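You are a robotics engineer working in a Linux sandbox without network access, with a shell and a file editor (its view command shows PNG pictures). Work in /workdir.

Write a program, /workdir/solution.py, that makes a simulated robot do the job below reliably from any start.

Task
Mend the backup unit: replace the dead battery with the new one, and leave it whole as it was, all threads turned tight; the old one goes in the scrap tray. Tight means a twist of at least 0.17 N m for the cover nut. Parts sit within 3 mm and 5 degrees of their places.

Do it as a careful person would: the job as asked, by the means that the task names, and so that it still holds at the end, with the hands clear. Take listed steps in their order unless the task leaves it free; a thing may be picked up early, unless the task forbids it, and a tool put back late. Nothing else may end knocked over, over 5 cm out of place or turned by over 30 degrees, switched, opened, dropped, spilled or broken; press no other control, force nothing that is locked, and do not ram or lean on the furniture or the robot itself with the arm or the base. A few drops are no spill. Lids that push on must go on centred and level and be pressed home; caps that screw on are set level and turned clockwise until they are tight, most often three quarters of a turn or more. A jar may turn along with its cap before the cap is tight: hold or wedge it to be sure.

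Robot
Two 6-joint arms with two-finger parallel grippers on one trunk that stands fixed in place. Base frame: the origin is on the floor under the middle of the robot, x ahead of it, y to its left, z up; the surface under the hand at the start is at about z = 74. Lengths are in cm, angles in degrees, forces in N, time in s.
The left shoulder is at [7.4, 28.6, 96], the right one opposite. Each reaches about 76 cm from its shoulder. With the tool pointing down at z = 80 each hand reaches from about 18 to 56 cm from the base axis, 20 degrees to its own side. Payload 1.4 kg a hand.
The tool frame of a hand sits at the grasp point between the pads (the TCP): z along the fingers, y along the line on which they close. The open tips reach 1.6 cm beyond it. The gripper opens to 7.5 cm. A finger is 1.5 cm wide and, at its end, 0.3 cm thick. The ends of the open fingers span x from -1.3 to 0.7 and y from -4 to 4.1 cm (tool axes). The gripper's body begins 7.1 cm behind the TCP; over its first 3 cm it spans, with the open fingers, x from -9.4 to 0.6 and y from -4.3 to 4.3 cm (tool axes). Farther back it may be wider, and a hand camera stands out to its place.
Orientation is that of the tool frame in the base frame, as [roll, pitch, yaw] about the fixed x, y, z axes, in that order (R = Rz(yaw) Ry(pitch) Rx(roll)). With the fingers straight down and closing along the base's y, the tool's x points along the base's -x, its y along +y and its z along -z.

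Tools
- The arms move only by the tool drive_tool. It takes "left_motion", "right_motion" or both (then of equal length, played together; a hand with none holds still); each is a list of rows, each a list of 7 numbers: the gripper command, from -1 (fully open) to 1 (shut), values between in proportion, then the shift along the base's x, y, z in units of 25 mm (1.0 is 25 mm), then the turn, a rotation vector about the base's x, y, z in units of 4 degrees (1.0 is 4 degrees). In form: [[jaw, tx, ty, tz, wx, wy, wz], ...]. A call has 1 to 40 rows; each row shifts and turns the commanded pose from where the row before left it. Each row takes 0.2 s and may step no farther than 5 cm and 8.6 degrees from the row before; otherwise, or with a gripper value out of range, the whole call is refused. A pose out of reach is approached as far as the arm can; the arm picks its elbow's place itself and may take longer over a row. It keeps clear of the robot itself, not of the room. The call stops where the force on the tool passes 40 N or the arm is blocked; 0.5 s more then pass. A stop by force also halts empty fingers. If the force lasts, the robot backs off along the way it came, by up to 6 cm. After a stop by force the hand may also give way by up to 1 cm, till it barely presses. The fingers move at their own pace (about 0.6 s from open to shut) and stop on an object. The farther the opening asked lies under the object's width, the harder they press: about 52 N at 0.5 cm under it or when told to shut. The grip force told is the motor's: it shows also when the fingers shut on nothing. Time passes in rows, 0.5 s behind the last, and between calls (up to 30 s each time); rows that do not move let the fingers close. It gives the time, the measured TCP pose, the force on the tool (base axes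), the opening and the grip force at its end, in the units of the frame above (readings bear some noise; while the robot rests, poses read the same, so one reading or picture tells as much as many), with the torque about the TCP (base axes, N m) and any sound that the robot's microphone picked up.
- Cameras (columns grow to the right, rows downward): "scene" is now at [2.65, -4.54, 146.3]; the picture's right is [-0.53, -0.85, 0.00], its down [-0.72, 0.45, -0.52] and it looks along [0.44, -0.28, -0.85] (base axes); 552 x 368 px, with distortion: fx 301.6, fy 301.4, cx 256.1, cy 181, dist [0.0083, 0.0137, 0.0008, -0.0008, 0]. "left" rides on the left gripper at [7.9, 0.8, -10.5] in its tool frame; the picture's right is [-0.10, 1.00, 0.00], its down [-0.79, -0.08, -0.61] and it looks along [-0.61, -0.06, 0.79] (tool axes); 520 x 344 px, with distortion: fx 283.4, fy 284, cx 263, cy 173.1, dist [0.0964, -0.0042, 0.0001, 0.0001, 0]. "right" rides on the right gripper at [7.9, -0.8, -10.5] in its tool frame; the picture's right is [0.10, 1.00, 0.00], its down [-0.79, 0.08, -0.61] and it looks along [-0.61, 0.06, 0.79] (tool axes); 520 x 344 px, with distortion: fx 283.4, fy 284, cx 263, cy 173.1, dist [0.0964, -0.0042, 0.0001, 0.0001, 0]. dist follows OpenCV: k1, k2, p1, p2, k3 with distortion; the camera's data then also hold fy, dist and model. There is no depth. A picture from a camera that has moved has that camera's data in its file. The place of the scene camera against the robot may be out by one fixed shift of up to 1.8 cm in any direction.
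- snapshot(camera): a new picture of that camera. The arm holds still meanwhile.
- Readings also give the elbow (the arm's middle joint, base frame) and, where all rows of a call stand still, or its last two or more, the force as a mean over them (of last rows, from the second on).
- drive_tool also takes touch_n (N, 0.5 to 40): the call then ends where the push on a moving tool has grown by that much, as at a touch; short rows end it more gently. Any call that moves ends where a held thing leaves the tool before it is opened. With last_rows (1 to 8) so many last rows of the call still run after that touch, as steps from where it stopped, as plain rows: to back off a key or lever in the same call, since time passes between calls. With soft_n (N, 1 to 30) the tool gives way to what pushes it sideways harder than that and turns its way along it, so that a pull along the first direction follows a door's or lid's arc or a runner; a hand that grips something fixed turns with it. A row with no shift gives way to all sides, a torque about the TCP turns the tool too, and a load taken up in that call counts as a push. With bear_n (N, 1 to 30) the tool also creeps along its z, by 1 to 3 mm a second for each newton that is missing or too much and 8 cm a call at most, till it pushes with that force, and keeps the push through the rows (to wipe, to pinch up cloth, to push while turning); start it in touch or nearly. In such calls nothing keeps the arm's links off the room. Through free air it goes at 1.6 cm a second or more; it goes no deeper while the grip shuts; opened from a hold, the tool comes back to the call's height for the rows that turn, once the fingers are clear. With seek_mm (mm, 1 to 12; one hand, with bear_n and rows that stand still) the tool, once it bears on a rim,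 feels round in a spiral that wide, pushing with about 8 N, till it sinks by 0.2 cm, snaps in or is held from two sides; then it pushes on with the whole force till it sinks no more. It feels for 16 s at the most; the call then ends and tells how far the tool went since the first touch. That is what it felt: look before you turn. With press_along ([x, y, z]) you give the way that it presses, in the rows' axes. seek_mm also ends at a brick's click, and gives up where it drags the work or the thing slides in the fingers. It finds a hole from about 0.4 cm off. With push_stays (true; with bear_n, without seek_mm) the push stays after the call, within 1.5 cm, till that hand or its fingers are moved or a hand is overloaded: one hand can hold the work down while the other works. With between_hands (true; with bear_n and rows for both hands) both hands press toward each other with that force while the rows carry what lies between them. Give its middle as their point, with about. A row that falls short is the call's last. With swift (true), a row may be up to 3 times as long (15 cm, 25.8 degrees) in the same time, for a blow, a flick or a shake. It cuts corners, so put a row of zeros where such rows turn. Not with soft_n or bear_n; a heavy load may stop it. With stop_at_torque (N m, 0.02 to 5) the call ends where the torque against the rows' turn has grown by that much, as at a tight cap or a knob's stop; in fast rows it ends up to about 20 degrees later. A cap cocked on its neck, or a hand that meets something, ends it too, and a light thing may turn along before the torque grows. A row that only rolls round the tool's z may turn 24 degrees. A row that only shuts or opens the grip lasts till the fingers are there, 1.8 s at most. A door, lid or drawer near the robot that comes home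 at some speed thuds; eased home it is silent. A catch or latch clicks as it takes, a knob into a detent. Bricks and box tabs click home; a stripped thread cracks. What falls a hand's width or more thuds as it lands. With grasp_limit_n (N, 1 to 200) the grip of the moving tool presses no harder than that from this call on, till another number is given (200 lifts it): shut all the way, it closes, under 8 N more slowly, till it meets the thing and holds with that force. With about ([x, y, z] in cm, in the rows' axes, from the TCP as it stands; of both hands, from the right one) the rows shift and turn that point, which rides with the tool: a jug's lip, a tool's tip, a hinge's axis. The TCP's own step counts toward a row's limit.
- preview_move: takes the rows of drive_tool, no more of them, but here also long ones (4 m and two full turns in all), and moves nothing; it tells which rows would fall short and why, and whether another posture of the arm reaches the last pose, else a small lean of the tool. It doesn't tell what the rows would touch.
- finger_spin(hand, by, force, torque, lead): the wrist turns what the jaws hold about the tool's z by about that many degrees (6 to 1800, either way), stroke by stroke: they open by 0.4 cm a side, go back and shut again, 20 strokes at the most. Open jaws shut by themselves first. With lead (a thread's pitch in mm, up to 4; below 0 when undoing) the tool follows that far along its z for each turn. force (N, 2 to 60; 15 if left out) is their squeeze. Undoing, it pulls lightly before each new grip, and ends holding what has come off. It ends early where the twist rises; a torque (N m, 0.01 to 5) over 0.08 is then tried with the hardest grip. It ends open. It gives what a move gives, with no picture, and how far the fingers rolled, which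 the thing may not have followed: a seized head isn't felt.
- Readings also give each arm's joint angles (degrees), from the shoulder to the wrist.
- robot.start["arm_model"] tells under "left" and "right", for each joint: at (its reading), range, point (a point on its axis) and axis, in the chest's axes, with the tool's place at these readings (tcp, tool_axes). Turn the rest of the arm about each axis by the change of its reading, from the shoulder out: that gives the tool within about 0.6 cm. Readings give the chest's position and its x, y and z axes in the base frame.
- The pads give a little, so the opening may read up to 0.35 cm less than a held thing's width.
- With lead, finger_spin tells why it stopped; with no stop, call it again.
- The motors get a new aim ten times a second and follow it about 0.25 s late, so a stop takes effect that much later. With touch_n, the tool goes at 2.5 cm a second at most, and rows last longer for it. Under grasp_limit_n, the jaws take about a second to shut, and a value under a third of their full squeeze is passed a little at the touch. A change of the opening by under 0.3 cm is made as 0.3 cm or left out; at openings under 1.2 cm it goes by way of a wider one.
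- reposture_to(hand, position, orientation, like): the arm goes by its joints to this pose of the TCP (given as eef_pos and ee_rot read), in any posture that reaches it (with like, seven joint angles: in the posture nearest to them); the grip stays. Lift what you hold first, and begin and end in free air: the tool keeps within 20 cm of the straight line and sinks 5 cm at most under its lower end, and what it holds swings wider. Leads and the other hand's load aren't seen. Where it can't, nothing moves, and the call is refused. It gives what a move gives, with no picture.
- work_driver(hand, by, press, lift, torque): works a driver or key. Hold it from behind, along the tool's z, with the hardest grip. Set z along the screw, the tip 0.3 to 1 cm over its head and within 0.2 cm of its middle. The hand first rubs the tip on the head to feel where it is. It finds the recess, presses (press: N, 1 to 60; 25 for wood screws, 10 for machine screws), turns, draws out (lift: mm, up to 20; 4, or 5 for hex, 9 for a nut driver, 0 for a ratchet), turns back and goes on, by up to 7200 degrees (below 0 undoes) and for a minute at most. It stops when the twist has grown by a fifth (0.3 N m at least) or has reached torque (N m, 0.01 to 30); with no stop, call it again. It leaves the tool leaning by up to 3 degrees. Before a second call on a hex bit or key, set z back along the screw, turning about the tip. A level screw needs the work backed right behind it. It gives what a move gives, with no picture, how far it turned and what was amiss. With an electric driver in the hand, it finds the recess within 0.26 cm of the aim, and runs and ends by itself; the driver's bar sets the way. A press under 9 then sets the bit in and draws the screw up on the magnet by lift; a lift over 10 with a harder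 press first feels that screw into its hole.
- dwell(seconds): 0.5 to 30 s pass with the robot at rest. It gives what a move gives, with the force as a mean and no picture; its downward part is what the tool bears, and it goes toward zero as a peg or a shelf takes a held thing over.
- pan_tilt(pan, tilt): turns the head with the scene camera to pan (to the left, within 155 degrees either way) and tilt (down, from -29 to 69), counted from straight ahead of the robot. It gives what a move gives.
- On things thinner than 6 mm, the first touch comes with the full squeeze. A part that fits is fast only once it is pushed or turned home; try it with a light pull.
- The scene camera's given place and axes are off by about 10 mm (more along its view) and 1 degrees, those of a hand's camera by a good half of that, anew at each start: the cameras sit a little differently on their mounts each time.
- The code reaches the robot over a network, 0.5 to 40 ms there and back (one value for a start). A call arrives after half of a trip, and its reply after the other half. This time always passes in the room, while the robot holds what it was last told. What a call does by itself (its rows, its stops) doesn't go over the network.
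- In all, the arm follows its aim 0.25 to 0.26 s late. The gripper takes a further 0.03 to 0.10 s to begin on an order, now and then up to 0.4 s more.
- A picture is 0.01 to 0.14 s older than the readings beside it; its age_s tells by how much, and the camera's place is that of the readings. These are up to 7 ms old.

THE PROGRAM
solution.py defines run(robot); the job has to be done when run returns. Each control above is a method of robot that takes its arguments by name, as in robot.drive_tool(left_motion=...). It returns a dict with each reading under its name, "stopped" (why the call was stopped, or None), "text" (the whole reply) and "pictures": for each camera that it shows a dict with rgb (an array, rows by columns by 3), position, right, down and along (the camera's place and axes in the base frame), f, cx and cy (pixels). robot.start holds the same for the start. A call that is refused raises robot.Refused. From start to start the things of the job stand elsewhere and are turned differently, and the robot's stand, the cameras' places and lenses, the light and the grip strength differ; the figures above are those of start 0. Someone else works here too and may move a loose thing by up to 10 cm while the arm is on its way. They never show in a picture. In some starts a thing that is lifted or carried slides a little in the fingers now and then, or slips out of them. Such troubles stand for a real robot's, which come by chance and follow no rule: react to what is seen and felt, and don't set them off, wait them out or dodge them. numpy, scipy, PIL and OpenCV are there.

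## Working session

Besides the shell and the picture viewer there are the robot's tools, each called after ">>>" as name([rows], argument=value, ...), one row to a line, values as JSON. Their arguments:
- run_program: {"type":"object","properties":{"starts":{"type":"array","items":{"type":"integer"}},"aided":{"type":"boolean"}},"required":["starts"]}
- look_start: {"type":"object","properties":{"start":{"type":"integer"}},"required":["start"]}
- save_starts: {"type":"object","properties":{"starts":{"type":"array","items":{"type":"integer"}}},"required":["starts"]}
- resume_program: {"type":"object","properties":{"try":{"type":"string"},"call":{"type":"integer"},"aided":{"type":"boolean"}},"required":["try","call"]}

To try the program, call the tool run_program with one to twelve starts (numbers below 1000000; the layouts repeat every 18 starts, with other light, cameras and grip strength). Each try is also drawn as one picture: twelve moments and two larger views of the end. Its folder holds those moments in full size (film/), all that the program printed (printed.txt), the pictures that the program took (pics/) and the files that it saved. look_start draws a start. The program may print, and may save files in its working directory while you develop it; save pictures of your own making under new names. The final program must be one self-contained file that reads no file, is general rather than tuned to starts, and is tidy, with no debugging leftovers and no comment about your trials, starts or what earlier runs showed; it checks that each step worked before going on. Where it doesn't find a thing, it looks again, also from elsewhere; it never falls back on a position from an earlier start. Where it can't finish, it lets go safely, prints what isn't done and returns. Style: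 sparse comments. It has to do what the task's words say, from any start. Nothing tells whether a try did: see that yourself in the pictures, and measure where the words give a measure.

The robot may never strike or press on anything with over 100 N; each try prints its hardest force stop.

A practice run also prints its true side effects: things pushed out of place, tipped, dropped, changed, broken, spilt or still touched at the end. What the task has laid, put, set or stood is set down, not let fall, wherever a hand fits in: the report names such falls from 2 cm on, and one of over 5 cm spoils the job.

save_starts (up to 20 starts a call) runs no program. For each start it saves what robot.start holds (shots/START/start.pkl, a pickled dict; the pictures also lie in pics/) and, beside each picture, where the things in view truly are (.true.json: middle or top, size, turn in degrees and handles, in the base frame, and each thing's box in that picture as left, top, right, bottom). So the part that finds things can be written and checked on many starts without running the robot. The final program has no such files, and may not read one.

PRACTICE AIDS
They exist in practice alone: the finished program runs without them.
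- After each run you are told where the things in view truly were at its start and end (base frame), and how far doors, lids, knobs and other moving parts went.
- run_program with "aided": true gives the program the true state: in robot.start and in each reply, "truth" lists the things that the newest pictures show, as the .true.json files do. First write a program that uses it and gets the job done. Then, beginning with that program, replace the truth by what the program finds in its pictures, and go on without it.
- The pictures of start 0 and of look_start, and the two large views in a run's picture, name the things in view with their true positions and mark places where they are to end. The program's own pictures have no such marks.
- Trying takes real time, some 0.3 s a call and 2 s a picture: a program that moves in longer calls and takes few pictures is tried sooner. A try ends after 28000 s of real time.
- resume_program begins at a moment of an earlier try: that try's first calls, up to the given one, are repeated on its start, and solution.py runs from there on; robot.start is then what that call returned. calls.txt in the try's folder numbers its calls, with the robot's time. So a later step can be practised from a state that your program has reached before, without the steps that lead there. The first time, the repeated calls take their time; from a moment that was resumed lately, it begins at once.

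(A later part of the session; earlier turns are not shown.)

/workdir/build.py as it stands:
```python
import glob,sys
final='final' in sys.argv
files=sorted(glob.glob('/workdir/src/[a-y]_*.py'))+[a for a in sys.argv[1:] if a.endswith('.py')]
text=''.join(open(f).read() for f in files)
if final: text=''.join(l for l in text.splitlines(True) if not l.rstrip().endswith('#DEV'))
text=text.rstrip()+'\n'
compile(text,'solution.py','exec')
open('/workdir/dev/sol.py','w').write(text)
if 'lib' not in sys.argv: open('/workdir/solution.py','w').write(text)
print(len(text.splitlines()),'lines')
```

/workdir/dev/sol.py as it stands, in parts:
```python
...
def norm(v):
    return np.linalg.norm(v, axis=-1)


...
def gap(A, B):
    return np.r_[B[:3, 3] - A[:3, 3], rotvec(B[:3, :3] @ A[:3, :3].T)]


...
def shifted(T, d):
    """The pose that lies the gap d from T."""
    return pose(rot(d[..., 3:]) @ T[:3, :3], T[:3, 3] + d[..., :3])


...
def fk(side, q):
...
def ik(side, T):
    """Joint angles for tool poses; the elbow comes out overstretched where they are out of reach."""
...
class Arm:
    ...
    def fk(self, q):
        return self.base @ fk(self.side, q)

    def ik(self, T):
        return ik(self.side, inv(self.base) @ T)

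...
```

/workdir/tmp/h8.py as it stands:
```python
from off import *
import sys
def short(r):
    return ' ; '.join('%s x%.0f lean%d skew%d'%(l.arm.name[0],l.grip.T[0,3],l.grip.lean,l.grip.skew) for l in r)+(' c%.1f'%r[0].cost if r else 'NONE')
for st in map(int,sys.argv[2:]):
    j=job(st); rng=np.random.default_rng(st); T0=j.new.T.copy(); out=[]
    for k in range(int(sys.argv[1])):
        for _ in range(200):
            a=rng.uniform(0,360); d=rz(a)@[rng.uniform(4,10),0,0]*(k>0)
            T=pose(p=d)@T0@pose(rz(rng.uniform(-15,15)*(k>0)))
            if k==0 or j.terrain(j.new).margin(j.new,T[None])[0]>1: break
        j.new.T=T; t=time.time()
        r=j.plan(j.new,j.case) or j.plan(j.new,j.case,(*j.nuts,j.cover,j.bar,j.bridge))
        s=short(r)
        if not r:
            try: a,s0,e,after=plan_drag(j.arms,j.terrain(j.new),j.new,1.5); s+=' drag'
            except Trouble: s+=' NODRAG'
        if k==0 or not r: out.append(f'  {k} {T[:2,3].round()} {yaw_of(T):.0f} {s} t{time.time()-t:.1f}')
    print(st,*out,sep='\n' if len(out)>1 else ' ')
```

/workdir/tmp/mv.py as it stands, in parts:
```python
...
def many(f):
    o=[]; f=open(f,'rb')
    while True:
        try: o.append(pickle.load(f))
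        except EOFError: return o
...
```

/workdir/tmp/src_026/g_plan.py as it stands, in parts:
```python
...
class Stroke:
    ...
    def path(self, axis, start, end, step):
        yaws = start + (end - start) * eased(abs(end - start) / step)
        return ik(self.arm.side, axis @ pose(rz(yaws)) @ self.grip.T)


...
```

```bash
cd /workdir && grep -E " push | pushed |STOPPED|route new" runs/063_start133/log.txt | sed 's/  */ /g' | cut -c1-150 | head -24; awk '$1>=340' runs/057_start125/log.txt | grep -vE "travel" | sed 's/  */ /g' | cut -c1-170 | head -40
```

```text
47 88 route new battery NONE
47 88 route new battery NONE
47 88 push left [70.71 16.57 78.27] [70.51 20.16 78.27] [ 7. 67. 71. -5. 58. -115.] expect [73.7 14.85] -55.04
52 99 STOPPED stopped in row 6 (left hand): the arm was blocked (hand on something outside); the commanded pose is now the measured one
52 99 pushed 9.17 [ 0.68 -0.11 0.85 -0.23 -2.74 -0.25] [-0.8 -0.2 0.4]
53 102 STOPPED stopped in row 8 (left hand): the arm was blocked (hand on something outside); the commanded pose is now the measured one
53 102 pushed [-3.08 1.18] 0.67 [ 0.7 -0.65 0.96] [0.6 0. 0. ]
55 105 STOPPED stopped in row 10 (left hand): the arm was blocked (hand on something outside); the commanded pose is now the measured one
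55 105 pushed [-2.95 1.09] 1.43 [ 0.61 -0.27 0.77] [-1. 0.1 -0.7]
57 108 STOPPED stopped in row 8 (left hand): the arm was blocked (hand on something outside); the commanded pose is now the measured one
57 108 pushed [-2.91 1.12] 2.16 [ 0.72 -0.49 0.95] [ 0.2 -1. -0.1]
59 112 STOPPED stopped in row 9 (left hand): the arm was blocked (hand on something outside); the commanded pose is now the measured one
59 112 pushed [-2.86 1.29] 2.72 [ 0.64 -0.6 0.89] [-3.2 0.9 0.5]
61 114 pushed [-2.94 1.37] 3.21 [ 0.19 -0.24 0.02] [ 5.6 -4.7 3.2]
63 117 STOPPED stopped in row 5 (left hand): the arm was blocked (hand on something outside); the commanded pose is now the measured one
63 117 pushed [-3.15 1.35] 3.71 [ 0.5 -0.47 0.78] [-4. 0.7 2. ]
69 126 pushed to [73.41 14.41] -48.14
69 126 route new battery l x-3.0 yaw-0 lean40/24 ->(48,44,30) c21.8 ; l x0.0 yaw-0 lean20/0 ->(47,10,-72) c21.8
80 142 route new battery l x-2.7 yaw-1 lean40/24 ->(51,40,45) c6.5 ; l x0.0 yaw-0 lean20/0 ->(47,10,-72) c6.5
88 159 route new battery l x0.0 yaw-0 lean20/0 ->(47,10,-72) c1.9
340 652 snap 60 left
340 652 see new battery 1 fit 0.54 191 like 0.62 [ 0.38 -0.12 -0.02 -2.74 -5.06 -0.88] err [-0.58 0.21 0.1 0.13]
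344 659 reach new battery [-0.52 0.1 -1.15 0.45 1.89 -0.05]
345 660 TROUBLE the fingers are held off the new battery
345 660 route new battery l x-1.5 yaw-0 lean10 ->(50,19,-72) c10.6
348 665 snap 61 left
348 665 see new battery 1 fit 0.55 204 like 0.51 [ 0.33 0. 0.23 1.85 -2.39 0.77] err [-0.23 0.13 0.24 0.94]
353 672 reach new battery [-0. -0.1 -1.62 -1.47 1.43 -0.8 ]
354 674 TROUBLE the fingers are held off the new battery
354 674 route new battery l x1.5 yaw-0 lean10 ->(50,19,-72) c10.8
357 678 snap 62 left
357 678 see new battery 1 fit 0.49 166 like 0.39 [-0.64 0.76 0.57 5.84 -0.23 0.84] err [-1.17 0.65 0.73 1.93]
357 678 TROUBLE the new battery is not where it was
359 682 snap 63 left
361 686 snap 64 left
363 692 snap 65 left
363 692 fallen new battery 0.14 (array([35.75, 12.53, 77.72]), array([ -0.14, -3.65, -174.19]), array([ 1.48, -15.95, 2.92, 1.53, -2.29, -102.28]), array([ -14.45, -6.35,
363 692 route new battery l x-3.0 yaw180 lean-8 ->(50,19,-72) c7.7
366 728 snap 66 left
366 728 see new battery 1 fit 0.09 184 like 0.12 [ 2.38 0.74 1.11 -4.76 -1.6 5.22] err [-12.17 -5.38 3.31 -96.99]
366 728 TROUBLE the new battery is not where it was
```

```bash
cd /workdir/tmp && cat > g9.py <<'E'
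from mv import *
rows=[]
for d in sorted(glob.glob('/workdir/runs/0[4-6]*')):
    if not os.path.exists(d+'/moves3.pkl'): continue
    clean={'left':True,'right':True}; last={}
    for m in many(d+'/moves3.pkl'):
        a=m['arm']; s=1 if a=='left' else -1
        blocked=bool(m['stopped']) and 'blocked' in m['stopped']
        if clean[a] and m['mode'] and (m['mode']['push']>=6.5 or m['weight']>5) and m['mode']['n']:
            aim=shifted(m['aim'],-m['lag'][:6]); at=m['mode']['at'] if blocked else m['raw']
            g=gap(fk(s,at),aim); dq=ik(s,aim)-at
            if norm(g[:3])>7.3 or blocked: rows.append((norm(g[:3]),norm(g[3:]),blocked,d[14:],m['call'],dq.round(1),m['mode']['push'],m['weight']))
        if m['stopped']: clean[a]=False
for r in sorted(rows,key=lambda r:r[0]): print('%.1f %.0f'%r[:2],'B' if r[2] else '-',*r[3:])
E
python g9.py | sed 's/  */ /g' | cut -c1-120 | tail -75
```

```text
8.2 11 - 053_start61 445 [ 0.3 4.3 2.2 3.9 2.7 -0.6] 7 0.0
8.2 13 - 057_start115 73 [ 1.4 2.4 2.7 8.3 0.4 -1.4] 8.06034382627207 0.0
8.2 11 - 053_start61 498 [-0.2 4.3 2. 4.3 3.4 -1.2] 7 0.0
8.2 11 - 053_start61 393 [-0.1 4.5 1.1 5.9 2.1 -1.3] 7 0.0
8.2 11 - 053_start61 525 [-0.1 4.7 1.2 5.3 2.3 -1.1] 7 0.0
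8.2 11 - 053_start61 211 [ 0.4 4.2 2.2 4.7 1.9 -1.1] 7 0.0
8.2 13 - 061_start140 76 [ 0.9 2.7 2.5 8.8 -2.3 2.4] 8.060352260427004 0.0
8.2 10 - 053_start61 289 [ 0.4 4.5 2.1 4. 1.9 -1.1] 7 0.0
8.3 12 - 051_start71 51 [-0.3 4.2 1.2 6.6 -1.7 1.6] 7 0.0
8.3 11 - 053_start61 315 [ 0.4 4.5 1.6 5. 1.7 -1.2] 7 0.0
8.3 13 - 057_start115 71 [ 1.5 2.3 3. 8.2 0.6 -1.6] 8.06034382627207 0.0
8.3 11 - 041_start104 76 [ 0.1 -4.6 -1.9 -4.3 -1.9 -0.2] 0.0 5.5
8.3 11 - 061_start140 51 [ 0.1 4.4 1.1 5.8 -2. 1.4] 7 0.0
8.3 14 - 061_start140 74 [ 0.8 2.7 2.4 8.9 -2.2 2.4] 8.060352260427004 0.0
8.3 11 - 061_start140 374 [-0.2 -4.6 -2.1 -4.2 -1.1 -0.3] 0.0 5.5
8.4 12 - 061_start131 53 [-0.2 -5. -0.5 -5.9 1.1 0.2] 0.0 5.5
8.4 13 - 061_start140 72 [ 0.8 2.7 2.8 8.1 -2.3 2.2] 8.060352260427004 0.0
8.4 11 - 057_start115 66 [ 0.5 4.7 1.5 5.1 2.2 -1.1] 7 0.0
8.5 11 - 061_start139 53 [-0.3 -4. -2.9 -3.9 -0.5 -1.2] 0.0 5.5
8.5 12 - 053_start61 726 [-0.2 -4.7 -1.4 -5.3 -1.7 -0.1] 0.0 5.5
8.5 12 - 061_start140 69 [ 0.1 4.3 1.7 5.8 -2. 1.4] 7 0.0
8.5 14 - 061_start140 70 [ 0.8 2.5 3.2 8.3 -2.4 1.6] 8.060352260427004 0.0
8.6 12 - 041_start104 62 [ 0.1 4.5 1.5 5.7 -3.5 1. ] 8 0.0
8.6 12 - 053_start61 696 [-0.2 4.5 1.8 5.6 2.2 -0.7] 7 0.0
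8.6 11 - 055_start61 72 [ 0.3 -4.7 -1.5 -5.3 -0.8 0.5] 0.0 5.5
8.6 14 - 057_start115 67 [ 1.6 2.8 2.6 8.6 0.6 -1.3] 8.06034382627207 0.0
8.7 15 B 062_start133 53 [-1.6 2.3 2.6 8.4 3.5 1.5] 9.173521168965067 0.0
8.7 13 B 063_start133 52 [0.4 4.2 1.3 6.7 1.9 1.8] 7 0.0
8.7 11 - 057_start115 92 [ 0.2 -4.5 -1.9 -5.1 -0.6 0.2] 0.0 5.5
8.8 13 - 053_start61 69 [ 0.4 4.6 0.8 8.3 1.3 -1.7] 8.06019932035139 0.0
8.8 13 - 061_start133 52 [0.3 4.1 1.6 6.5 1.7 1.6] 7 0.0
8.9 13 - 062_start133 52 [0.2 4.1 1.6 6.8 1.6 1.6] 7 0.0
8.9 13 - 053_start61 96 [ 0.4 4.6 1. 8. 1.1 -1.7] 8.060198358438775 0.0
8.9 14 - 061_start140 58 [ 0.5 2.9 2.6 9.1 -1.6 2.1] 8.06038273878688 0.0
8.9 13 - 053_start61 198 [ 0.5 4.5 1.9 6.7 1.6 -1. ] 8.060199919032264 0.0
9.0 13 - 053_start61 196 [ 0.4 4.6 1.5 7.3 1.2 -1.1] 8.060199919032264 0.0
9.0 14 - 061_start140 56 [ 0.5 2.7 3. 9.1 -1.7 2.1] 8.06038273878688 0.0
9.0 13 - 053_start61 226 [ 0.6 4.5 1.5 7.5 1.3 -1.7] 8.060199342148831 0.0
9.0 13 - 053_start61 218 [ 0.5 4.6 1.3 7.8 1.2 -1.9] 8.060199342148831 0.0
9.0 13 - 053_start61 222 [ 0.5 4.5 1.5 7.6 1.2 -1.8] 8.060199342148831 0.0
9.1 13 - 053_start61 220 [ 0.5 4.5 1.5 7.6 1.2 -1.8] 8.060199342148831 0.0
9.1 13 - 053_start61 224 [ 0.5 4.5 1.5 7.6 1.3 -1.8] 8.060199342148831 0.0
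9.1 14 - 057_start122 56 [ 0.5 2.8 3. 8.9 -1.1 1.6] 8.060269291167312 0.0
9.1 15 - 060_start125 52 [-0.8 2.9 2.7 9.4 -0. 2.2] 8.060324123024849 0.0
9.1 13 - 053_start61 328 [ 0.6 4.4 2.3 6.4 0.9 -0.8] 8.060199315677485 0.0
9.1 14 - 057_start122 58 [ 0.5 2.6 3.5 8.6 -1.2 2.3] 8.060269291167312 0.0
9.1 14 - 061_start140 54 [ 0.6 2.9 2.8 9.2 -1.6 2.3] 8.06038273878688 0.0
9.1 14 B 051_start71 62 [-0.4 4.4 1.4 8.3 -1.8 1.7] 8.060236114081192 0.0
9.1 14 - 053_start61 709 [ 0.9 4.5 1.6 7.5 -0.2 -1.4] 8.060384921816734 0.0
9.2 14 - 053_start61 354 [ 0.5 4.7 1.4 7.6 0.7 -1.3] 8.060199128943534 0.0
9.2 14 - 053_start61 460 [ 0.6 4.4 1.7 7.9 1. -1.8] 8.060199319995041 0.0
9.2 15 - 061_start140 52 [ 0.5 2.9 2.9 8.8 -2.5 1.6] 8.06038273878688 0.0
9.2 14 - 053_start61 711 [ 0.9 4.5 1.5 7.7 -0.1 -2.2] 8.060384921816734 0.0
9.2 15 - 057_start125 52 [-0.8 2.9 2.6 10. -1.2 2.1] 8.06032453433329 0.0
9.2 14 - 053_start61 484 [ 0.5 4.5 1.7 7.5 1.1 -1.7] 8.060199059119581 0.0
9.2 13 - 053_start61 356 [ 0.6 4.6 1.6 7.5 1. -1.9] 8.060199128943534 0.0
9.2 12 - 041_start104 51 [ 0.1 4.9 1.3 6.2 -2.4 1.3] 8 0.0
9.2 14 - 053_start61 408 [ 0.5 4.6 1.6 7.7 0.9 -1.6] 8.060198939264417 0.0
9.2 14 - 053_start61 707 [ 0.8 4.7 1.4 7.7 -0.6 -1.9] 8.060384921816734 0.0
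9.2 13 - 047_start71 51 [-0.3 4.9 1.4 6.3 -2. 1.8] 8 0.0
9.3 14 - 053_start61 513 [ 0.4 4.6 1.6 7.6 1. -1.7] 8.060199975329295 0.0
9.3 14 - 053_start61 482 [ 0.4 4.7 1.6 7.7 0.8 -1.8] 8.060199059119581 0.0
9.4 15 B 057_start122 60 [ 0.7 2.7 3.3 9.3 -1.6 2.5] 8.060269291167312 0.0
9.4 15 B 060_start125 54 [-1. 2.6 3.3 9.6 -0.8 2.4] 8.060324123024849 0.0
9.4 15 B 057_start125 54 [-1.1 2.6 3.3 9.5 -0.8 2.4] 8.06032453433329 0.0
9.4 13 - 050_start68 51 [ 0.2 4.8 1.4 6.8 -1.9 1.8] 8.180922098678233 0.0
9.5 13 - 048_start68 53 [ 0.2 5. 1.3 6.2 -2.5 1.6] 8 0.0
9.5 14 - 050_start68 95 [ 0.1 4.8 2.1 6.8 -3.5 1.7] 9.499751832841447 0.0
9.7 13 - 047_start71 98 [ 0.5 -4.9 -0.6 -7.5 0.3 0.4] 0.0 5.5
9.7 13 - 050_start68 77 [ 0.1 5.1 1.7 6.9 -3.1 1.8] 9.499690135454674 0.0
10.5 18 B 061_start133 53 [-2. 2.9 3.2 9.5 4.4 1.8] 9.173521951231548 0.0
10.8 16 B 049_start71 51 [ 0.3 5.3 1.9 8.5 -3.3 1.5] 9.499696334642042 0.0
12.9 19 B 047_start71 62 [-0.4 6.1 2.5 10.2 -3.3 2.6] 11 0.0
13.8 16 - 057_start118 301 [-1.7 21.7 -6.1 1.5 6.3 6.3] 0.0 5.5
13.8 20 B 048_start68 67 [ 0.4 6.3 2.5 11.4 -2.2 2.5] 11 0.0
```

```bash
cd /workdir && sed -i 's/j.new,1.5)/j.new,())/' tmp/h8.py && python build.py
```

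```text
2095 lines
```

>>> run_program(starts=[142,143,144,145,146,147,148,149,150,151,152,153], aided=true)

```text
start 142: the program ran to its end; ended at 993 s after 542 calls; force stops 0; side effects: none; picture: runs/064_start142/film.png
truly, at the start (base frame, cm): backup unit case middle [48.7, 30.8, 78.9], turned -122.0 degrees; new battery middle [63.7, -7.1, 76.8], turned -77.0 degrees; backup unit cover middle [48.7, 30.8, 81.5], turned -122.0 degrees; cover nut middle [49.9, 38.5, 83.6], turned -122.0 degrees; cover nut middle [42.2, 26.4, 83.6], turned -122.0 degrees; scrap tray top [47.1, -17.4, 74.4], turned -99.0 degrees; scrap tray middle [47.1, -17.4, 75.7], turned -99.0 degrees
truly, at the end (base frame, cm): backup unit case middle [48.6, 30.9, 78.9], turned -122.0 degrees; backup unit cover middle [48.6, 30.8, 81.5], turned -123.0 degrees; cover nut middle [49.9, 38.6, 83.6], turned -55.0 degrees; cover nut middle [42.1, 26.4, 83.6], turned -84.0 degrees; dead battery middle [47.1, -17.6, 77.2], turned 151.0 degrees
The battery is replaced and the unit is closed.

start 143: the program ran to its end; ended at 1128 s after 627 calls; force stops 0; side effects: none; picture: runs/064_start143/film.png
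truly, at the start (base frame, cm): backup unit case middle [52.5, 19.7, 78.9], turned -72.0 degrees; new battery middle [71.9, -8.2, 76.8], turned 147.0 degrees; backup unit cover middle [52.5, 19.7, 81.5], turned -72.0 degrees; cover nut middle [47.3, 25.6, 83.6], turned -72.0 degrees; cover nut middle [51.7, 11.9, 83.6], turned -72.0 degrees; scrap tray top [53.6, -26.1, 74.4], turned -88.0 degrees; scrap tray middle [53.6, -26.1, 75.7], turned -88.0 degrees
truly, at the end (base frame, cm): backup unit case middle [52.4, 19.7, 78.9], turned -73.0 degrees; backup unit cover middle [52.3, 19.8, 81.5], turned -73.0 degrees; cover nut middle [47.3, 25.7, 83.6], turned -77.0 degrees; cover nut middle [51.6, 11.9, 83.6], turned -77.0 degrees; dead battery middle [53.0, -26.1, 77.2], turned 2.0 degrees; scrap tray top [53.6, -26.1, 74.4], turned -88.0 degrees
The battery is replaced and the unit is closed.

start 144: the program ran to its end; ended at 1145 s after 663 calls; force stops 0; side effects: none; picture: runs/064_start144/film.png
truly, at the start (base frame, cm): backup unit case middle [49.4, -6.7, 78.9], turned -157.0 degrees; new battery middle [31.5, -49.3, 76.8], turned 148.0 degrees; backup unit cover middle [49.4, -6.7, 81.5], turned -157.0 degrees; cover nut middle [54.8, -1.0, 83.6], turned -157.0 degrees; cover nut middle [41.6, -6.6, 83.6], turned -157.0 degrees; scrap tray middle [14.4, -50.8, 75.7], turned -140.0 degrees; backup unit leaflet middle [47.0, -58.8, 87.3], turned -135.0 degrees
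truly, at the end (base frame, cm): backup unit case middle [49.4, -6.7, 78.9], turned -157.0 degrees; new battery middle [48.5, -4.7, 77.6], turned -156.0 degrees; backup unit cover middle [49.2, -6.7, 81.5], turned -157.0 degrees; cover nut middle [54.8, -1.0, 83.6], turned -139.0 degrees; cover nut middle [41.5, -6.7, 83.6], turned -45.0 degrees; scrap tray middle [14.4, -50.8, 75.7], turned -140.0 degrees; backup unit leaflet middle [47.0, -58.8, 87.3], turned -135.0 degrees; folded orange t-shirt middle [-4.9, -69.6, 76.9], turned -134.0 degrees; folded orange t-shirt middle [-4.1, -71.3, 74.9], turned -136.0 degrees
The battery is replaced and the unit is closed.

start 145: the program ran to its end; ended at 1001 s after 538 calls; force stops 0; side effects: none; picture: runs/064_start145/film.png
truly, at the start (base frame, cm): backup unit case middle [49.9, 37.2, 78.9], turned -91.0 degrees; new battery middle [58.3, 1.0, 76.8], turned -102.0 degrees; backup unit cover middle [49.9, 37.2, 81.5], turned -91.0 degrees; cover nut middle [47.0, 44.4, 83.6], turned -91.0 degrees; cover nut middle [46.7, 30.0, 83.6], turned -91.0 degrees; scrap tray top [50.8, -18.9, 74.4], turned -72.0 degrees; scrap tray middle [50.8, -18.9, 75.7], turned -72.0 degrees; folded orange t-shirt middle [50.7, -47.7, 76.9], turned -89.0 degrees; folded orange t-shirt middle [52.5, -48.4, 74.9], turned -91.0 degrees; screen cloth middle [53.2, 70.2, 74.3], its own corners [[43.7, 59.5, 74.3], [63.4, 60.6, 74.3], [62.3, 80.4, 74.3], [42.6, 79.3, 74.3]], 100% lying open
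truly, at the end (base frame, cm): backup unit case middle [50.0, 37.1, 78.9], turned -91.0 degrees; backup unit cover middle [49.9, 37.1, 81.5], turned -91.0 degrees; cover nut middle [47.0, 44.4, 83.6], turned -61.0 degrees; cover nut middle [46.8, 30.0, 83.6], turned -23.0 degrees; dead battery middle [46.1, -20.4, 77.2], turned 119.0 degrees; scrap tray top [50.8, -18.9, 74.4], turned -72.0 degrees; folded orange t-shirt middle [50.7, -47.7, 76.9], turned -89.0 degrees; folded orange t-shirt middle [52.5, -48.4, 74.9], turned -91.0 degrees
The battery is replaced and the unit is closed.

start 146: the program ran to its end; ended at 1032 s after 562 calls; force stops 0; side effects: none; picture: runs/064_start146/film.png
truly, at the start (base frame, cm): backup unit case middle [50.8, 20.7, 78.9], turned -62.0 degrees; new battery middle [56.7, 1.4, 76.8], turned -100.0 degrees; backup unit cover middle [50.8, 20.7, 81.5], turned -62.0 degrees; cover nut middle [44.6, 25.6, 83.6], turned -62.0 degrees; cover nut middle [51.5, 12.9, 83.6], turned -62.0 degrees; scrap tray top [41.3, -10.6, 74.4], turned -83.0 degrees; scrap tray middle [41.3, -10.6, 75.7], turned -83.0 degrees
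truly, at the end (base frame, cm): backup unit case middle [50.7, 20.7, 78.9], turned -62.0 degrees; backup unit cover middle [50.7, 20.8, 81.5], turned -62.0 degrees; cover nut middle [44.6, 25.6, 83.6], turned -28.0 degrees; cover nut middle [51.4, 12.9, 83.6], turned -92.0 degrees; dead battery middle [40.8, -9.6, 77.2], turned 7.0 degrees; folded orange t-shirt middle [50.7, -42.7, 76.9], turned -89.0 degrees; folded orange t-shirt middle [52.5, -43.4, 74.9], turned -91.0 degrees
The battery is replaced and the unit is closed.

start 147: the program ran to its end; ended at 1115 s after 620 calls; force stops 0; side effects: none; picture: runs/064_start147/film.png
truly, at the start (base frame, cm): backup unit case middle [52.1, 17.9, 78.9], turned -73.0 degrees; new battery middle [70.9, -13.6, 76.8], turned -85.0 degrees; backup unit cover middle [52.1, 17.9, 81.5], turned -73.0 degrees; cover nut middle [47.0, 23.8, 83.6], turned -73.0 degrees; cover nut middle [51.3, 10.1, 83.6], turned -73.0 degrees; scrap tray top [50.9, -23.6, 74.4], turned -93.0 degrees; scrap tray middle [50.9, -23.6, 75.7], turned -93.0 degrees
truly, at the end (base frame, cm): backup unit case middle [52.0, 17.9, 78.9], turned -73.0 degrees; backup unit cover middle [51.9, 17.9, 81.5], turned -73.0 degrees; cover nut middle [47.0, 23.9, 83.6], turned -15.0 degrees; cover nut middle [51.2, 10.1, 83.6], turned 111.0 degrees; dead battery middle [50.2, -23.7, 77.2], turned -2.0 degrees; scrap tray top [50.9, -23.6, 74.4], turned -93.0 degrees
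The battery is replaced and the unit is closed.

start 148: the program ran to its end; ended at 995 s after 548 calls; force stops 0; side effects: none; picture: runs/064_start148/film.png
truly, at the start (base frame, cm): backup unit case middle [41.5, 34.4, 78.9], turned -62.0 degrees; new battery middle [56.4, 0.7, 76.8], turned -168.0 degrees; backup unit cover middle [41.5, 34.4, 81.5], turned -62.0 degrees; cover nut middle [35.4, 39.4, 83.6], turned -62.0 degrees; cover nut middle [42.0, 26.6, 83.6], turned -62.0 degrees; scrap tray top [40.5, -16.5, 74.4], turned -88.0 degrees; scrap tray middle [40.5, -16.5, 75.7], turned -88.0 degrees
truly, at the end (base frame, cm): backup unit case middle [41.4, 34.4, 78.9], turned -62.0 degrees; backup unit cover middle [41.2, 34.4, 81.5], turned -63.0 degrees; cover nut middle [35.3, 39.3, 83.6], turned -52.0 degrees; cover nut middle [42.0, 26.5, 83.6], turned -26.0 degrees; dead battery middle [40.4, -16.6, 77.2], turned -18.0 degrees; folded orange t-shirt middle [50.7, -47.7, 76.9], turned -89.0 degrees; folded orange t-shirt middle [52.5, -48.4, 74.9], turned -91.0 degrees
The battery is replaced and the unit is closed.

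start 149: the program ran to its end; ended at 1058 s after 553 calls; force stops 0; side effects: none; picture: runs/064_start149/film.png
truly, at the start (base frame, cm): backup unit case middle [49.9, 29.5, 78.9], turned -61.0 degrees; new battery middle [70.7, -4.6, 76.8], turned -3.0 degrees; backup unit cover middle [49.9, 29.6, 81.5], turned -61.0 degrees; cover nut middle [43.7, 34.3, 83.6], turned -61.0 degrees; cover nut middle [50.7, 21.8, 83.6], turned -61.0 degrees; scrap tray top [53.2, -22.2, 74.4], turned -122.0 degrees; scrap tray middle [53.2, -22.2, 75.7], turned -122.0 degrees
truly, at the end (base frame, cm): backup unit case middle [49.8, 29.5, 78.9], turned -61.0 degrees; backup unit cover middle [49.7, 29.6, 81.5], turned -61.0 degrees; cover nut middle [43.6, 34.3, 83.6], turned -32.0 degrees; cover nut middle [50.6, 21.7, 83.6], turned -41.0 degrees; dead battery middle [52.5, -22.3, 77.2], turned -31.0 degrees
The battery is replaced and the unit is closed.

start 150: the program ran to its end; ended at 779 s after 450 calls; force stops 0; side effects: none; picture: runs/064_start150/film.png
truly, at the start (base frame, cm): backup unit case middle [55.4, 23.2, 78.9], turned -117.0 degrees; new battery middle [71.9, -11.1, 76.8], turned -25.0 degrees; backup unit cover middle [55.4, 23.2, 81.5], turned -117.0 degrees; cover nut middle [55.9, 31.0, 83.6], turned -117.0 degrees; cover nut middle [49.4, 18.2, 83.6], turned -117.0 degrees; scrap tray top [52.9, -24.1, 74.4], turned -107.0 degrees; scrap tray middle [52.9, -24.1, 75.7], turned -107.0 degrees
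truly, at the end (base frame, cm): backup unit case middle [55.3, 23.2, 78.9], turned -116.0 degrees; new battery middle [53.2, 24.1, 77.6], turned -116.0 degrees; clamp bar middle [52.4, 24.5, 81.2], turned -115.0 degrees; backup unit cover middle [64.7, 4.3, 77.5], turned -122.0 degrees; contact bridge middle [56.2, 22.7, 80.3], turned -116.0 degrees; cover nut middle [49.6, 42.1, 74.8], turned -89.0 degrees; cover nut middle [44.9, 31.8, 74.8], turned 5.0 degrees; dead battery middle [51.9, -24.1, 77.2], turned 163.0 degrees
Stopped: there is no way to move the cover. Not done: fit the cover; tighten the left nut; tighten the right nut; clear the hands.

start 151: the program ran to its end; ended at 1088 s after 612 calls; force stops 0; side effects: none; picture: runs/064_start151/film.png
truly, at the start (base frame, cm): backup unit case middle [49.1, 10.2, 78.9], turned -73.0 degrees; new battery middle [73.8, 11.2, 76.8], turned -47.0 degrees; backup unit cover middle [49.1, 10.2, 81.5], turned -73.0 degrees; cover nut middle [44.0, 16.1, 83.6], turned -73.0 degrees; cover nut middle [48.3, 2.4, 83.6], turned -73.0 degrees; scrap tray top [70.2, -7.0, 74.4], turned -34.0 degrees
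truly, at the end (base frame, cm): backup unit case middle [49.0, 10.2, 78.9], turned -73.0 degrees; backup unit cover middle [48.9, 10.1, 81.5], turned -73.0 degrees; cover nut middle [44.0, 16.1, 83.6], turned -7.0 degrees; cover nut middle [48.2, 2.4, 83.6], turned -97.0 degrees; dead battery middle [68.8, -8.2, 77.2], turned -153.0 degrees; scrap tray top [70.2, -7.0, 74.4], turned -34.0 degrees; screen cloth middle [16.2, 59.0, 74.3], its own corners [[17.2, 44.7, 74.3], [30.3, 59.4, 74.3], [15.5, 72.7, 74.3], [2.4, 57.9, 74.3]], 100% lying open; screwdriver middle [36.4, 74.2, 75.1], turned -135.0 degrees; charger box middle [3.5, -79.2, 75.8], turned -131.0 degrees
The battery is replaced and the unit is closed.

start 152: the program ran to its end; ended at 1098 s after 649 calls; force stops 0; side effects: none; picture: runs/064_start152/film.png
truly, at the start (base frame, cm): backup unit case middle [53.0, 13.8, 78.9], turned -66.0 degrees; new battery middle [59.2, -5.5, 76.8], turned -91.0 degrees; backup unit cover middle [53.0, 13.8, 81.5], turned -66.0 degrees; cover nut middle [47.3, 19.1, 83.6], turned -66.0 degrees; cover nut middle [53.1, 5.9, 83.6], turned -66.0 degrees; scrap tray top [44.8, -17.2, 74.4], turned -86.0 degrees; scrap tray middle [44.8, -17.2, 75.7], turned -86.0 degrees
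truly, at the end (base frame, cm): backup unit case middle [53.0, 13.8, 78.9], turned -67.0 degrees; backup unit cover middle [52.9, 13.8, 81.5], turned -66.0 degrees; cover nut middle [47.3, 19.1, 83.6], turned -14.0 degrees; cover nut middle [52.9, 5.9, 83.6], turned -146.0 degrees; dead battery middle [45.9, -16.9, 77.2], turned -25.0 degrees; scrap tray top [44.8, -17.3, 74.4], turned -86.0 degrees; folded orange t-shirt middle [50.7, -47.7, 76.9], turned -89.0 degrees; folded orange t-shirt middle [52.5, -48.4, 74.9], turned -91.0 degrees
The battery is replaced and the unit is closed.

start 153: the program ran to its end; ended at 1078 s after 580 calls; force stops 0; side effects: none; picture: runs/064_start153/film.png
truly, at the start (base frame, cm): backup unit case middle [47.5, 28.3, 78.9], turned -134.0 degrees; new battery middle [66.1, -9.1, 76.8], turned -129.0 degrees; backup unit cover middle [47.5, 28.3, 81.5], turned -134.0 degrees; cover nut middle [50.4, 35.6, 83.6], turned -134.0 degrees; cover nut middle [40.3, 25.3, 83.6], turned -134.0 degrees; scrap tray top [60.4, -26.3, 74.4], turned -84.0 degrees
truly, at the end (base frame, cm): backup unit case middle [47.5, 28.3, 78.9], turned -134.0 degrees; backup unit cover middle [47.4, 28.3, 81.5], turned -134.0 degrees; cover nut middle [50.3, 35.6, 83.6], turned -52.0 degrees; cover nut middle [40.3, 25.3, 83.6], turned -92.0 degrees; dead battery middle [60.2, -25.4, 77.2], turned 174.0 degrees; folded orange t-shirt middle [55.7, -52.7, 76.9], turned -89.0 degrees
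The battery is replaced and the unit is closed.
```

```bash
cd /workdir; mkdir -p tmp/src_064 && cp src/* tmp/src_064/; grep -E "cover|STEP|TROUBLE" runs/064_start150/log.txt | grep -vE "snap|calibration" | sed 's/  */ /g' | cut -c1-190 | head -60
```

```text
0 0 === STEP 0 find the things cpu 0
48 86 === STEP 1 bring the new battery within reach cpu 15
51 93 TROUBLE the new battery is not where it was
93 157 route cover l x0.0 yaw90 lean40/0 ->(64,5,-120) c9.8
93 157 === STEP 2 take off the left nut cpu 27
203 359 === STEP 3 take off the right nut cpu 29
272 504 === STEP 4 take off the cover cpu 30
272 504 route cover l x0.0 yaw90 lean40/0 ->(64,5,-120) c9.8
276 511 reach cover [ 0.01 0.01 -0.03 -0.05 -0.24 0. ]
278 515 lift cover [-0.25 0.13 -0.09 0.19 0.42 0.34] [-1.4 -0.2 -4.2]
279 515 gauge cover fit 0.87 218 in tool [ 0.03 -0. -0.09 0.08 -0.14 0.13] width 6.36 [178.17 154.94 154.9 ]
281 519 gauge cover fit 0.88 218 in tool [ 0. 0. -0. -0. -0. -0.02] width 6.36 [179.19 155.82 155.82]
283 523 put cover 0.20 [-0.03 -0.06 0.17 -0.21 -0.09 0.25] [-3.4 2. 2.6]
287 526 see cover 0.40 fit 0.92 306 like 0.79 [ 0.1 -0.08 0.27 -0.28 -0.19 0. ] err [0.27 0.05 0.25 0.26]
287 526 === STEP 5 take off the clamp bar cpu 32
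306 550 === STEP 6 take off the contact bridge cpu 34
323 573 === STEP 7 put the dead battery in the scrap tray cpu 36
357 627 === STEP 8 fit the new battery cpu 41
381 662 === STEP 9 fit the contact bridge cpu 44
409 696 === STEP 10 fit the clamp bar cpu 47
432 726 === STEP 11 fit the cover cpu 51
432 726 route cover l x0.0 yaw90 lean40/0 ->(55,23,-115) c7.0
437 732 see cover 0.40 fit 0.91 309 like 0.85 [ 0.03 0.01 0.3 -0.29 -0.25 -0. ] err [0.3 0.05 0.28 0.26]
438 734 reach cover [-0.11 0.06 -0.02 0.04 0.5 -0.07]
440 738 lift cover [-0.95 0.43 -1.8 1.53 2.85 -0.15] [ 0. -0.5 -2. ]
441 738 DROPPED cover [ 10.43 -19.15 2.11 -1.72 -3.16 -3.84]
443 740 TROUBLE the cover is not where it was
449 744 fallen cover 0.75 (array([65.01, 4.4 , 74.17]), array([ 0.14, -0.56, -121.73]), array([12.95, 16.85, -3.83, 0.45, -0.14, -5.98]), array([0.29, 0.12, 0.15, 0.27]))
449 744 route cover NONE
449 744 TROUBLE there is no way to move the cover
449 744 route cover NONE
449 744 TROUBLE there is no way to move the cover
449 744 route cover NONE
449 744 TROUBLE there is no way to move the cover
449 744 route cover NONE
449 744 TROUBLE there is no way to move the cover
449 744 route cover NONE
449 744 TROUBLE there is no way to move the cover
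```

```bash
cd /workdir && python tmp/sm.py 064_ | grep -vE " (do|wrench|pushed|above|rubbed) |see scrap tray|gauge new battery fit 0.5" | cut -c1-170 | head -70
```

```text
## 064_start142
 s0 44 83 see new battery 0.40 fit 0.88 368 like 0.75 [ 1.71 -0.41 -0.09 -0.04 0.1 0.45] err [ 0.46 0.13 -0.09 0.69]
 s1 55 99 gauge new battery fit 0.75 201 in tool [ 0.29 0.01 0.78 -3.53 -0.21 0.18] width 4.38 [113.07]
 s7 260 499 gauge dead battery fit 0.47 80 in tool [ 0.14 0.03 -0.12 0.08 0.26 0.09] width 4.30 [32.43 29.71 29.26]
## 064_start143
 s1 46 85 route new battery NONE
 s1 46 85 route new battery NONE
 s1 46 85 push right [66.28 -7.45 78.27] [ 63.87 -10.13 78.27] [ 28. 68. 69. -11. 106. -78.] expect [70.15 -9.9 ] 165.43
 s10 371 651 see clamp bar 0.40 fit 0.05 250 like -0.04 [ 0.4 -0.03 0.12 0. 0.04 -0.01] err [-2.19 -6.85 0.1 -0.7 ]
 s10 371 651 see clamp bar 1.50 fit 0.36 231 like 0.64 [ 2.58 5.82 0.3 0.09 -0.72 0.26] err [-0.03 -1.01 0.28 -0.42]
 s10 371 651 TROUBLE the clamp bar is not where it was
 s10 374 657 spot clamp bar 0.66 (([47.7 , 70.96, 74.2 ]), (90.0)) err [ -1.61 0.36 0.19 179.59]
 s10 377 662 see clamp bar 0.40 fit 0.53 233 like 0.78 [ 1.45 0.1 0.54 0.18 -0.23 -0.43] err [-0.15 0.46 0.53 -0.85]
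 s10 377 662 see clamp bar 1.50 fit 0.53 233 like 0.78 [ 1.46 0.11 0.53 0.17 -0.41 -0.45] err [-0.15 0.46 0.52 -0.87]
## 064_start144
 s0 53 106 see new battery 0.40 fit 0.81 252 like 0.69 [ 0.59 -1.73 -0.01 -0.02 0.09 0.31] err [ 0.05 -0.07 -0.01 0.33]
 s6 302 525 gauge contact bridge fit 0.78 151 in tool [-0.11 -0. -0.44 -0.17 -0.03 0.14] width 3.49 [90.51 79.37 79.3 ]
 s6 304 530 gauge contact bridge fit 0.58 154 in tool [-0.22 -0.1 0.47 0.01 0.59 0.2 ] width 3.49 [56.27 60.15 58.47]
 s9 358 606 gauge contact bridge fit 0.51 154 in tool [-0.19 0.02 -0.04 -0.01 -0.82 -0.43] width 3.51 [59.14 57.73 58.01]
 s9 360 611 gauge contact bridge fit 0.72 161 in tool [ 0.23 -0.02 0.41 0.04 -2.47 0.25] width 3.51 [92.75 79.29 78.36]
 s9 375 627 seat contact bridge 0.86 [-0. 0.03 0.25 1.69 -0.02 -0. ]
## 064_start145
## 064_start146
 s1 51 110 see new battery 0.40 fit 0.20 165 like 0.51 [ 0.8 -0.93 -0.19 0. 0.08 -0.19] err [ 1.05 6.82 -0.19 0.29]
 s1 51 110 see new battery 1.50 fit 0.17 165 like 0.52 [ 0.64 -1.02 -0.24 -0.41 -0.37 3.2 ] err [ 0.87 6.75 -0.24 3.68]
 s1 51 110 TROUBLE the new battery is not where it was
 s1 54 116 spot new battery 0.83 (([56.17, -6.79, 73.71]), (-100.0)) err [-0.42 -0.08 -0.29 0.03]
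## 064_start147
 s0 46 81 see new battery 0.40 fit 0.93 384 like 0.80 [ 1.34 -0.42 -0.01 -0.19 0.73 2.17] err [ 0.05 -0.17 -0.01 -0.62]
 s1 46 81 route new battery NONE
 s1 46 81 route new battery NONE
 s1 46 81 push right [ 67.89 -16.73 78.27] [ 64.31 -16.38 78.27] [ 24. 68. 67. -3. 121. -65.] expect [ 68.55 -13.8 ] -105.36
 s1 75 120 gauge new battery fit 0.70 149 in tool [ 0.41 -0.02 0.37 -2.87 1.41 0.67] width 4.36 [90.25]
 s7 301 545 gauge dead battery fit 0.48 98 in tool [ 0.07 -0.01 0.02 -0.09 0.07 -0.53] width 4.29 [42.07 36.46 36.6 ]
## 064_start148
 s0 43 83 see new battery 0.40 fit 0.85 427 like 0.80 [-1.36 -0.37 0.22 -0.11 0.04 -0.58] err [ 0.17 -0.33 0.22 0.72]
## 064_start149
 s7 262 502 gauge dead battery fit 0.53 144 in tool [-0.24 -0.01 -0.19 0.05 -0.63 -0.01] width 4.29 [66.81 59.53 59.29]
 s7 265 510 STOPPED stopped in row 4 (left hand): the held thing left the tool; the commanded pose is now the measured one
 s7 266 513 DROPPED dead battery [ 4.62 -33.51 2. -4.02 -2.21 61.01]
 s7 268 515 TROUBLE the dead battery is not where it was
 s7 278 564 see dead battery 0.40 fit 0.14 198 like 0.00 [-0.38 0.04 -0.06 0.01 -0.02 -0.14] err [-5.24 2.24 0.34 -1.25]
 s7 278 564 see dead battery 1.50 fit 0.88 203 like 0.71 [ 4.98 -2.37 -0.55 -0.09 0.39 0.91] err [ 0.14 -0.16 -0.15 -0.21]
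 s7 278 564 TROUBLE the dead battery has moved
## 064_start150
 s0 48 86 see new battery 0.40 fit 0.88 419 like 0.79 [ 1.17 0.15 -0.04 -0.27 -0.09 1.28] err [ 0.37 0.18 -0.04 0.61]
 s1 51 93 see new battery 0.40 fit 0.19 61 like 0.02 [-0.15 -0.98 0.41 0.02 0.14 1.22] err [-1.87 -9.11 0.41 4.83]
 s1 51 93 see new battery 1.50 fit 0.17 72 like 0.10 [-0.39 -0.97 1.38 0.05 0.61 0.84] err [-2.08 -9.11 1.37 4.45]
 s1 51 93 TROUBLE the new battery is not where it was
 s1 54 100 spot new battery 0.89 (([73.23, -2.7 , 73.94]), (-27.0)) err [-0.77 0.07 -0.06 1.08]
 s1 54 100 route new battery NONE
 s1 54 100 route new battery NONE
 s1 54 100 push right [67.12 -2.37 78.27] [64.96 -5.25 78.27] [ 32. 70. 64. -8. 105. -79.] expect [71.2 -4.47] -9.54
 s1 57 108 see new battery 0.40 fit 0.86 339 like 0.75 [ 1.12 -0.08 0.08 -0.29 0.43 -0.54] err [0.37 0.02 0.08 0.53]
 s6 315 562 gauge contact bridge fit 0.80 142 in tool [-0.46 0. -0.52 0.03 -0.64 0.16] width 3.50 [95.96 83.55 82.52]
 s10 432 726 seat clamp bar 0.81 [-0. 0.04 -0.02 2.53 -0.18 0.09]
 s11 440 738 STOPPED stopped in row 9 (left hand): the held thing left the tool; the commanded pose is now the measured one
 s11 441 738 DROPPED cover [ 10.43 -19.15 2.11 -1.72 -3.16 -3.84]
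 s11 443 740 TROUBLE the cover is not where it was
 s11 449 744 route cover NONE
 s11 449 744 TROUBLE there is no way to move the cover
 s11 449 744 route cover NONE
 s11 449 744 TROUBLE there is no way to move the cover
 s11 449 744 route cover NONE
 s11 449 744 TROUBLE there is no way to move the cover
 s11 449 744 route cover NONE
 s11 449 744 TROUBLE there is no way to move the cover
 s11 449 744 route cover NONE
 s11 449 744 TROUBLE there is no way to move the cover
## 064_start151
```

```bash
cd /workdir; wc -l src/*.py; python tmp/sm.py 064_start150 | head -80
```

```text
   220 src/a_geometry.py
   386 src/c_vision.py
   144 src/d_parts.py
    98 src/e_ground.py
   221 src/f_arm.py
   238 src/g_plan.py
   336 src/h_bench.py
   452 src/i_job.py
  2095 total
## 064_start150
 s0 48 86 see new battery 0.40 fit 0.88 419 like 0.79 [ 1.17 0.15 -0.04 -0.27 -0.09 1.28] err [ 0.37 0.18 -0.04 0.61]
 s1 51 93 see new battery 0.40 fit 0.19 61 like 0.02 [-0.15 -0.98 0.41 0.02 0.14 1.22] err [-1.87 -9.11 0.41 4.83]
 s1 51 93 see new battery 1.50 fit 0.17 72 like 0.10 [-0.39 -0.97 1.38 0.05 0.61 0.84] err [-2.08 -9.11 1.37 4.45]
 s1 51 93 TROUBLE the new battery is not where it was
 s1 54 100 spot new battery 0.89 (([73.23, -2.7 , 73.94]), (-27.0)) err [-0.77 0.07 -0.06 1.08]
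 s1 54 100 route new battery NONE
 s1 54 100 route new battery NONE
 s1 54 100 push right [67.12 -2.37 78.27] [64.96 -5.25 78.27] [ 32. 70. 64. -8. 105. -79.] expect [71.2 -4.47] -9.54
 s1 57 108 see new battery 0.40 fit 0.86 339 like 0.75 [ 1.12 -0.08 0.08 -0.29 0.43 -0.54] err [0.37 0.02 0.08 0.53]
 s1 59 112 pushed 8.06 [-0.19 0.15 -0.26 -0.1 1.12 0.13] [-8.6 -3.8 8.5]
 s1 60 114 pushed [-3.83 -0.74] 0.72 [-0.24 0.03 -0.39] [5.7 5.8 4.3]
 s1 62 116 pushed [-3.69 -1.1 ] 1.48 [-0.29 0.09 -0.4 ] [5.7 5.2 3.1]
 s1 64 118 pushed [-3.73 -1.15] 2.18 [-0.29 0.09 -0.41] [4.6 4.7 3.7]
 s1 66 119 pushed [-3.78 -1.21] 2.82 [-0.28 0.12 -0.39] [6.6 5.4 4.3]
 s1 68 121 pushed [-3.82 -1.26] 3.41 [-0.32 0.03 -0.4 ] [6. 4.8 3.8]
 s1 74 129 pushed to [72.76 -3.89] -11.44
 s6 315 562 gauge contact bridge fit 0.80 142 in tool [-0.46 0. -0.52 0.03 -0.64 0.16] width 3.50 [95.96 83.55 82.52]
 s10 432 726 seat clamp bar 0.81 [-0. 0.04 -0.02 2.53 -0.18 0.09]
 s11 440 738 STOPPED stopped in row 9 (left hand): the held thing left the tool; the commanded pose is now the measured one
 s11 441 738 DROPPED cover [ 10.43 -19.15 2.11 -1.72 -3.16 -3.84]
 s11 443 740 TROUBLE the cover is not where it was
 s11 449 744 route cover NONE
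 s11 449 744 TROUBLE there is no way to move the cover
 s11 449 744 route cover NONE
 s11 449 744 TROUBLE there is no way to move the cover
 s11 449 744 route cover NONE
 s11 449 744 TROUBLE there is no way to move the cover
 s11 449 744 route cover NONE
 s11 449 744 TROUBLE there is no way to move the cover
 s11 449 744 route cover NONE
 s11 449 744 TROUBLE there is no way to move the cover
```

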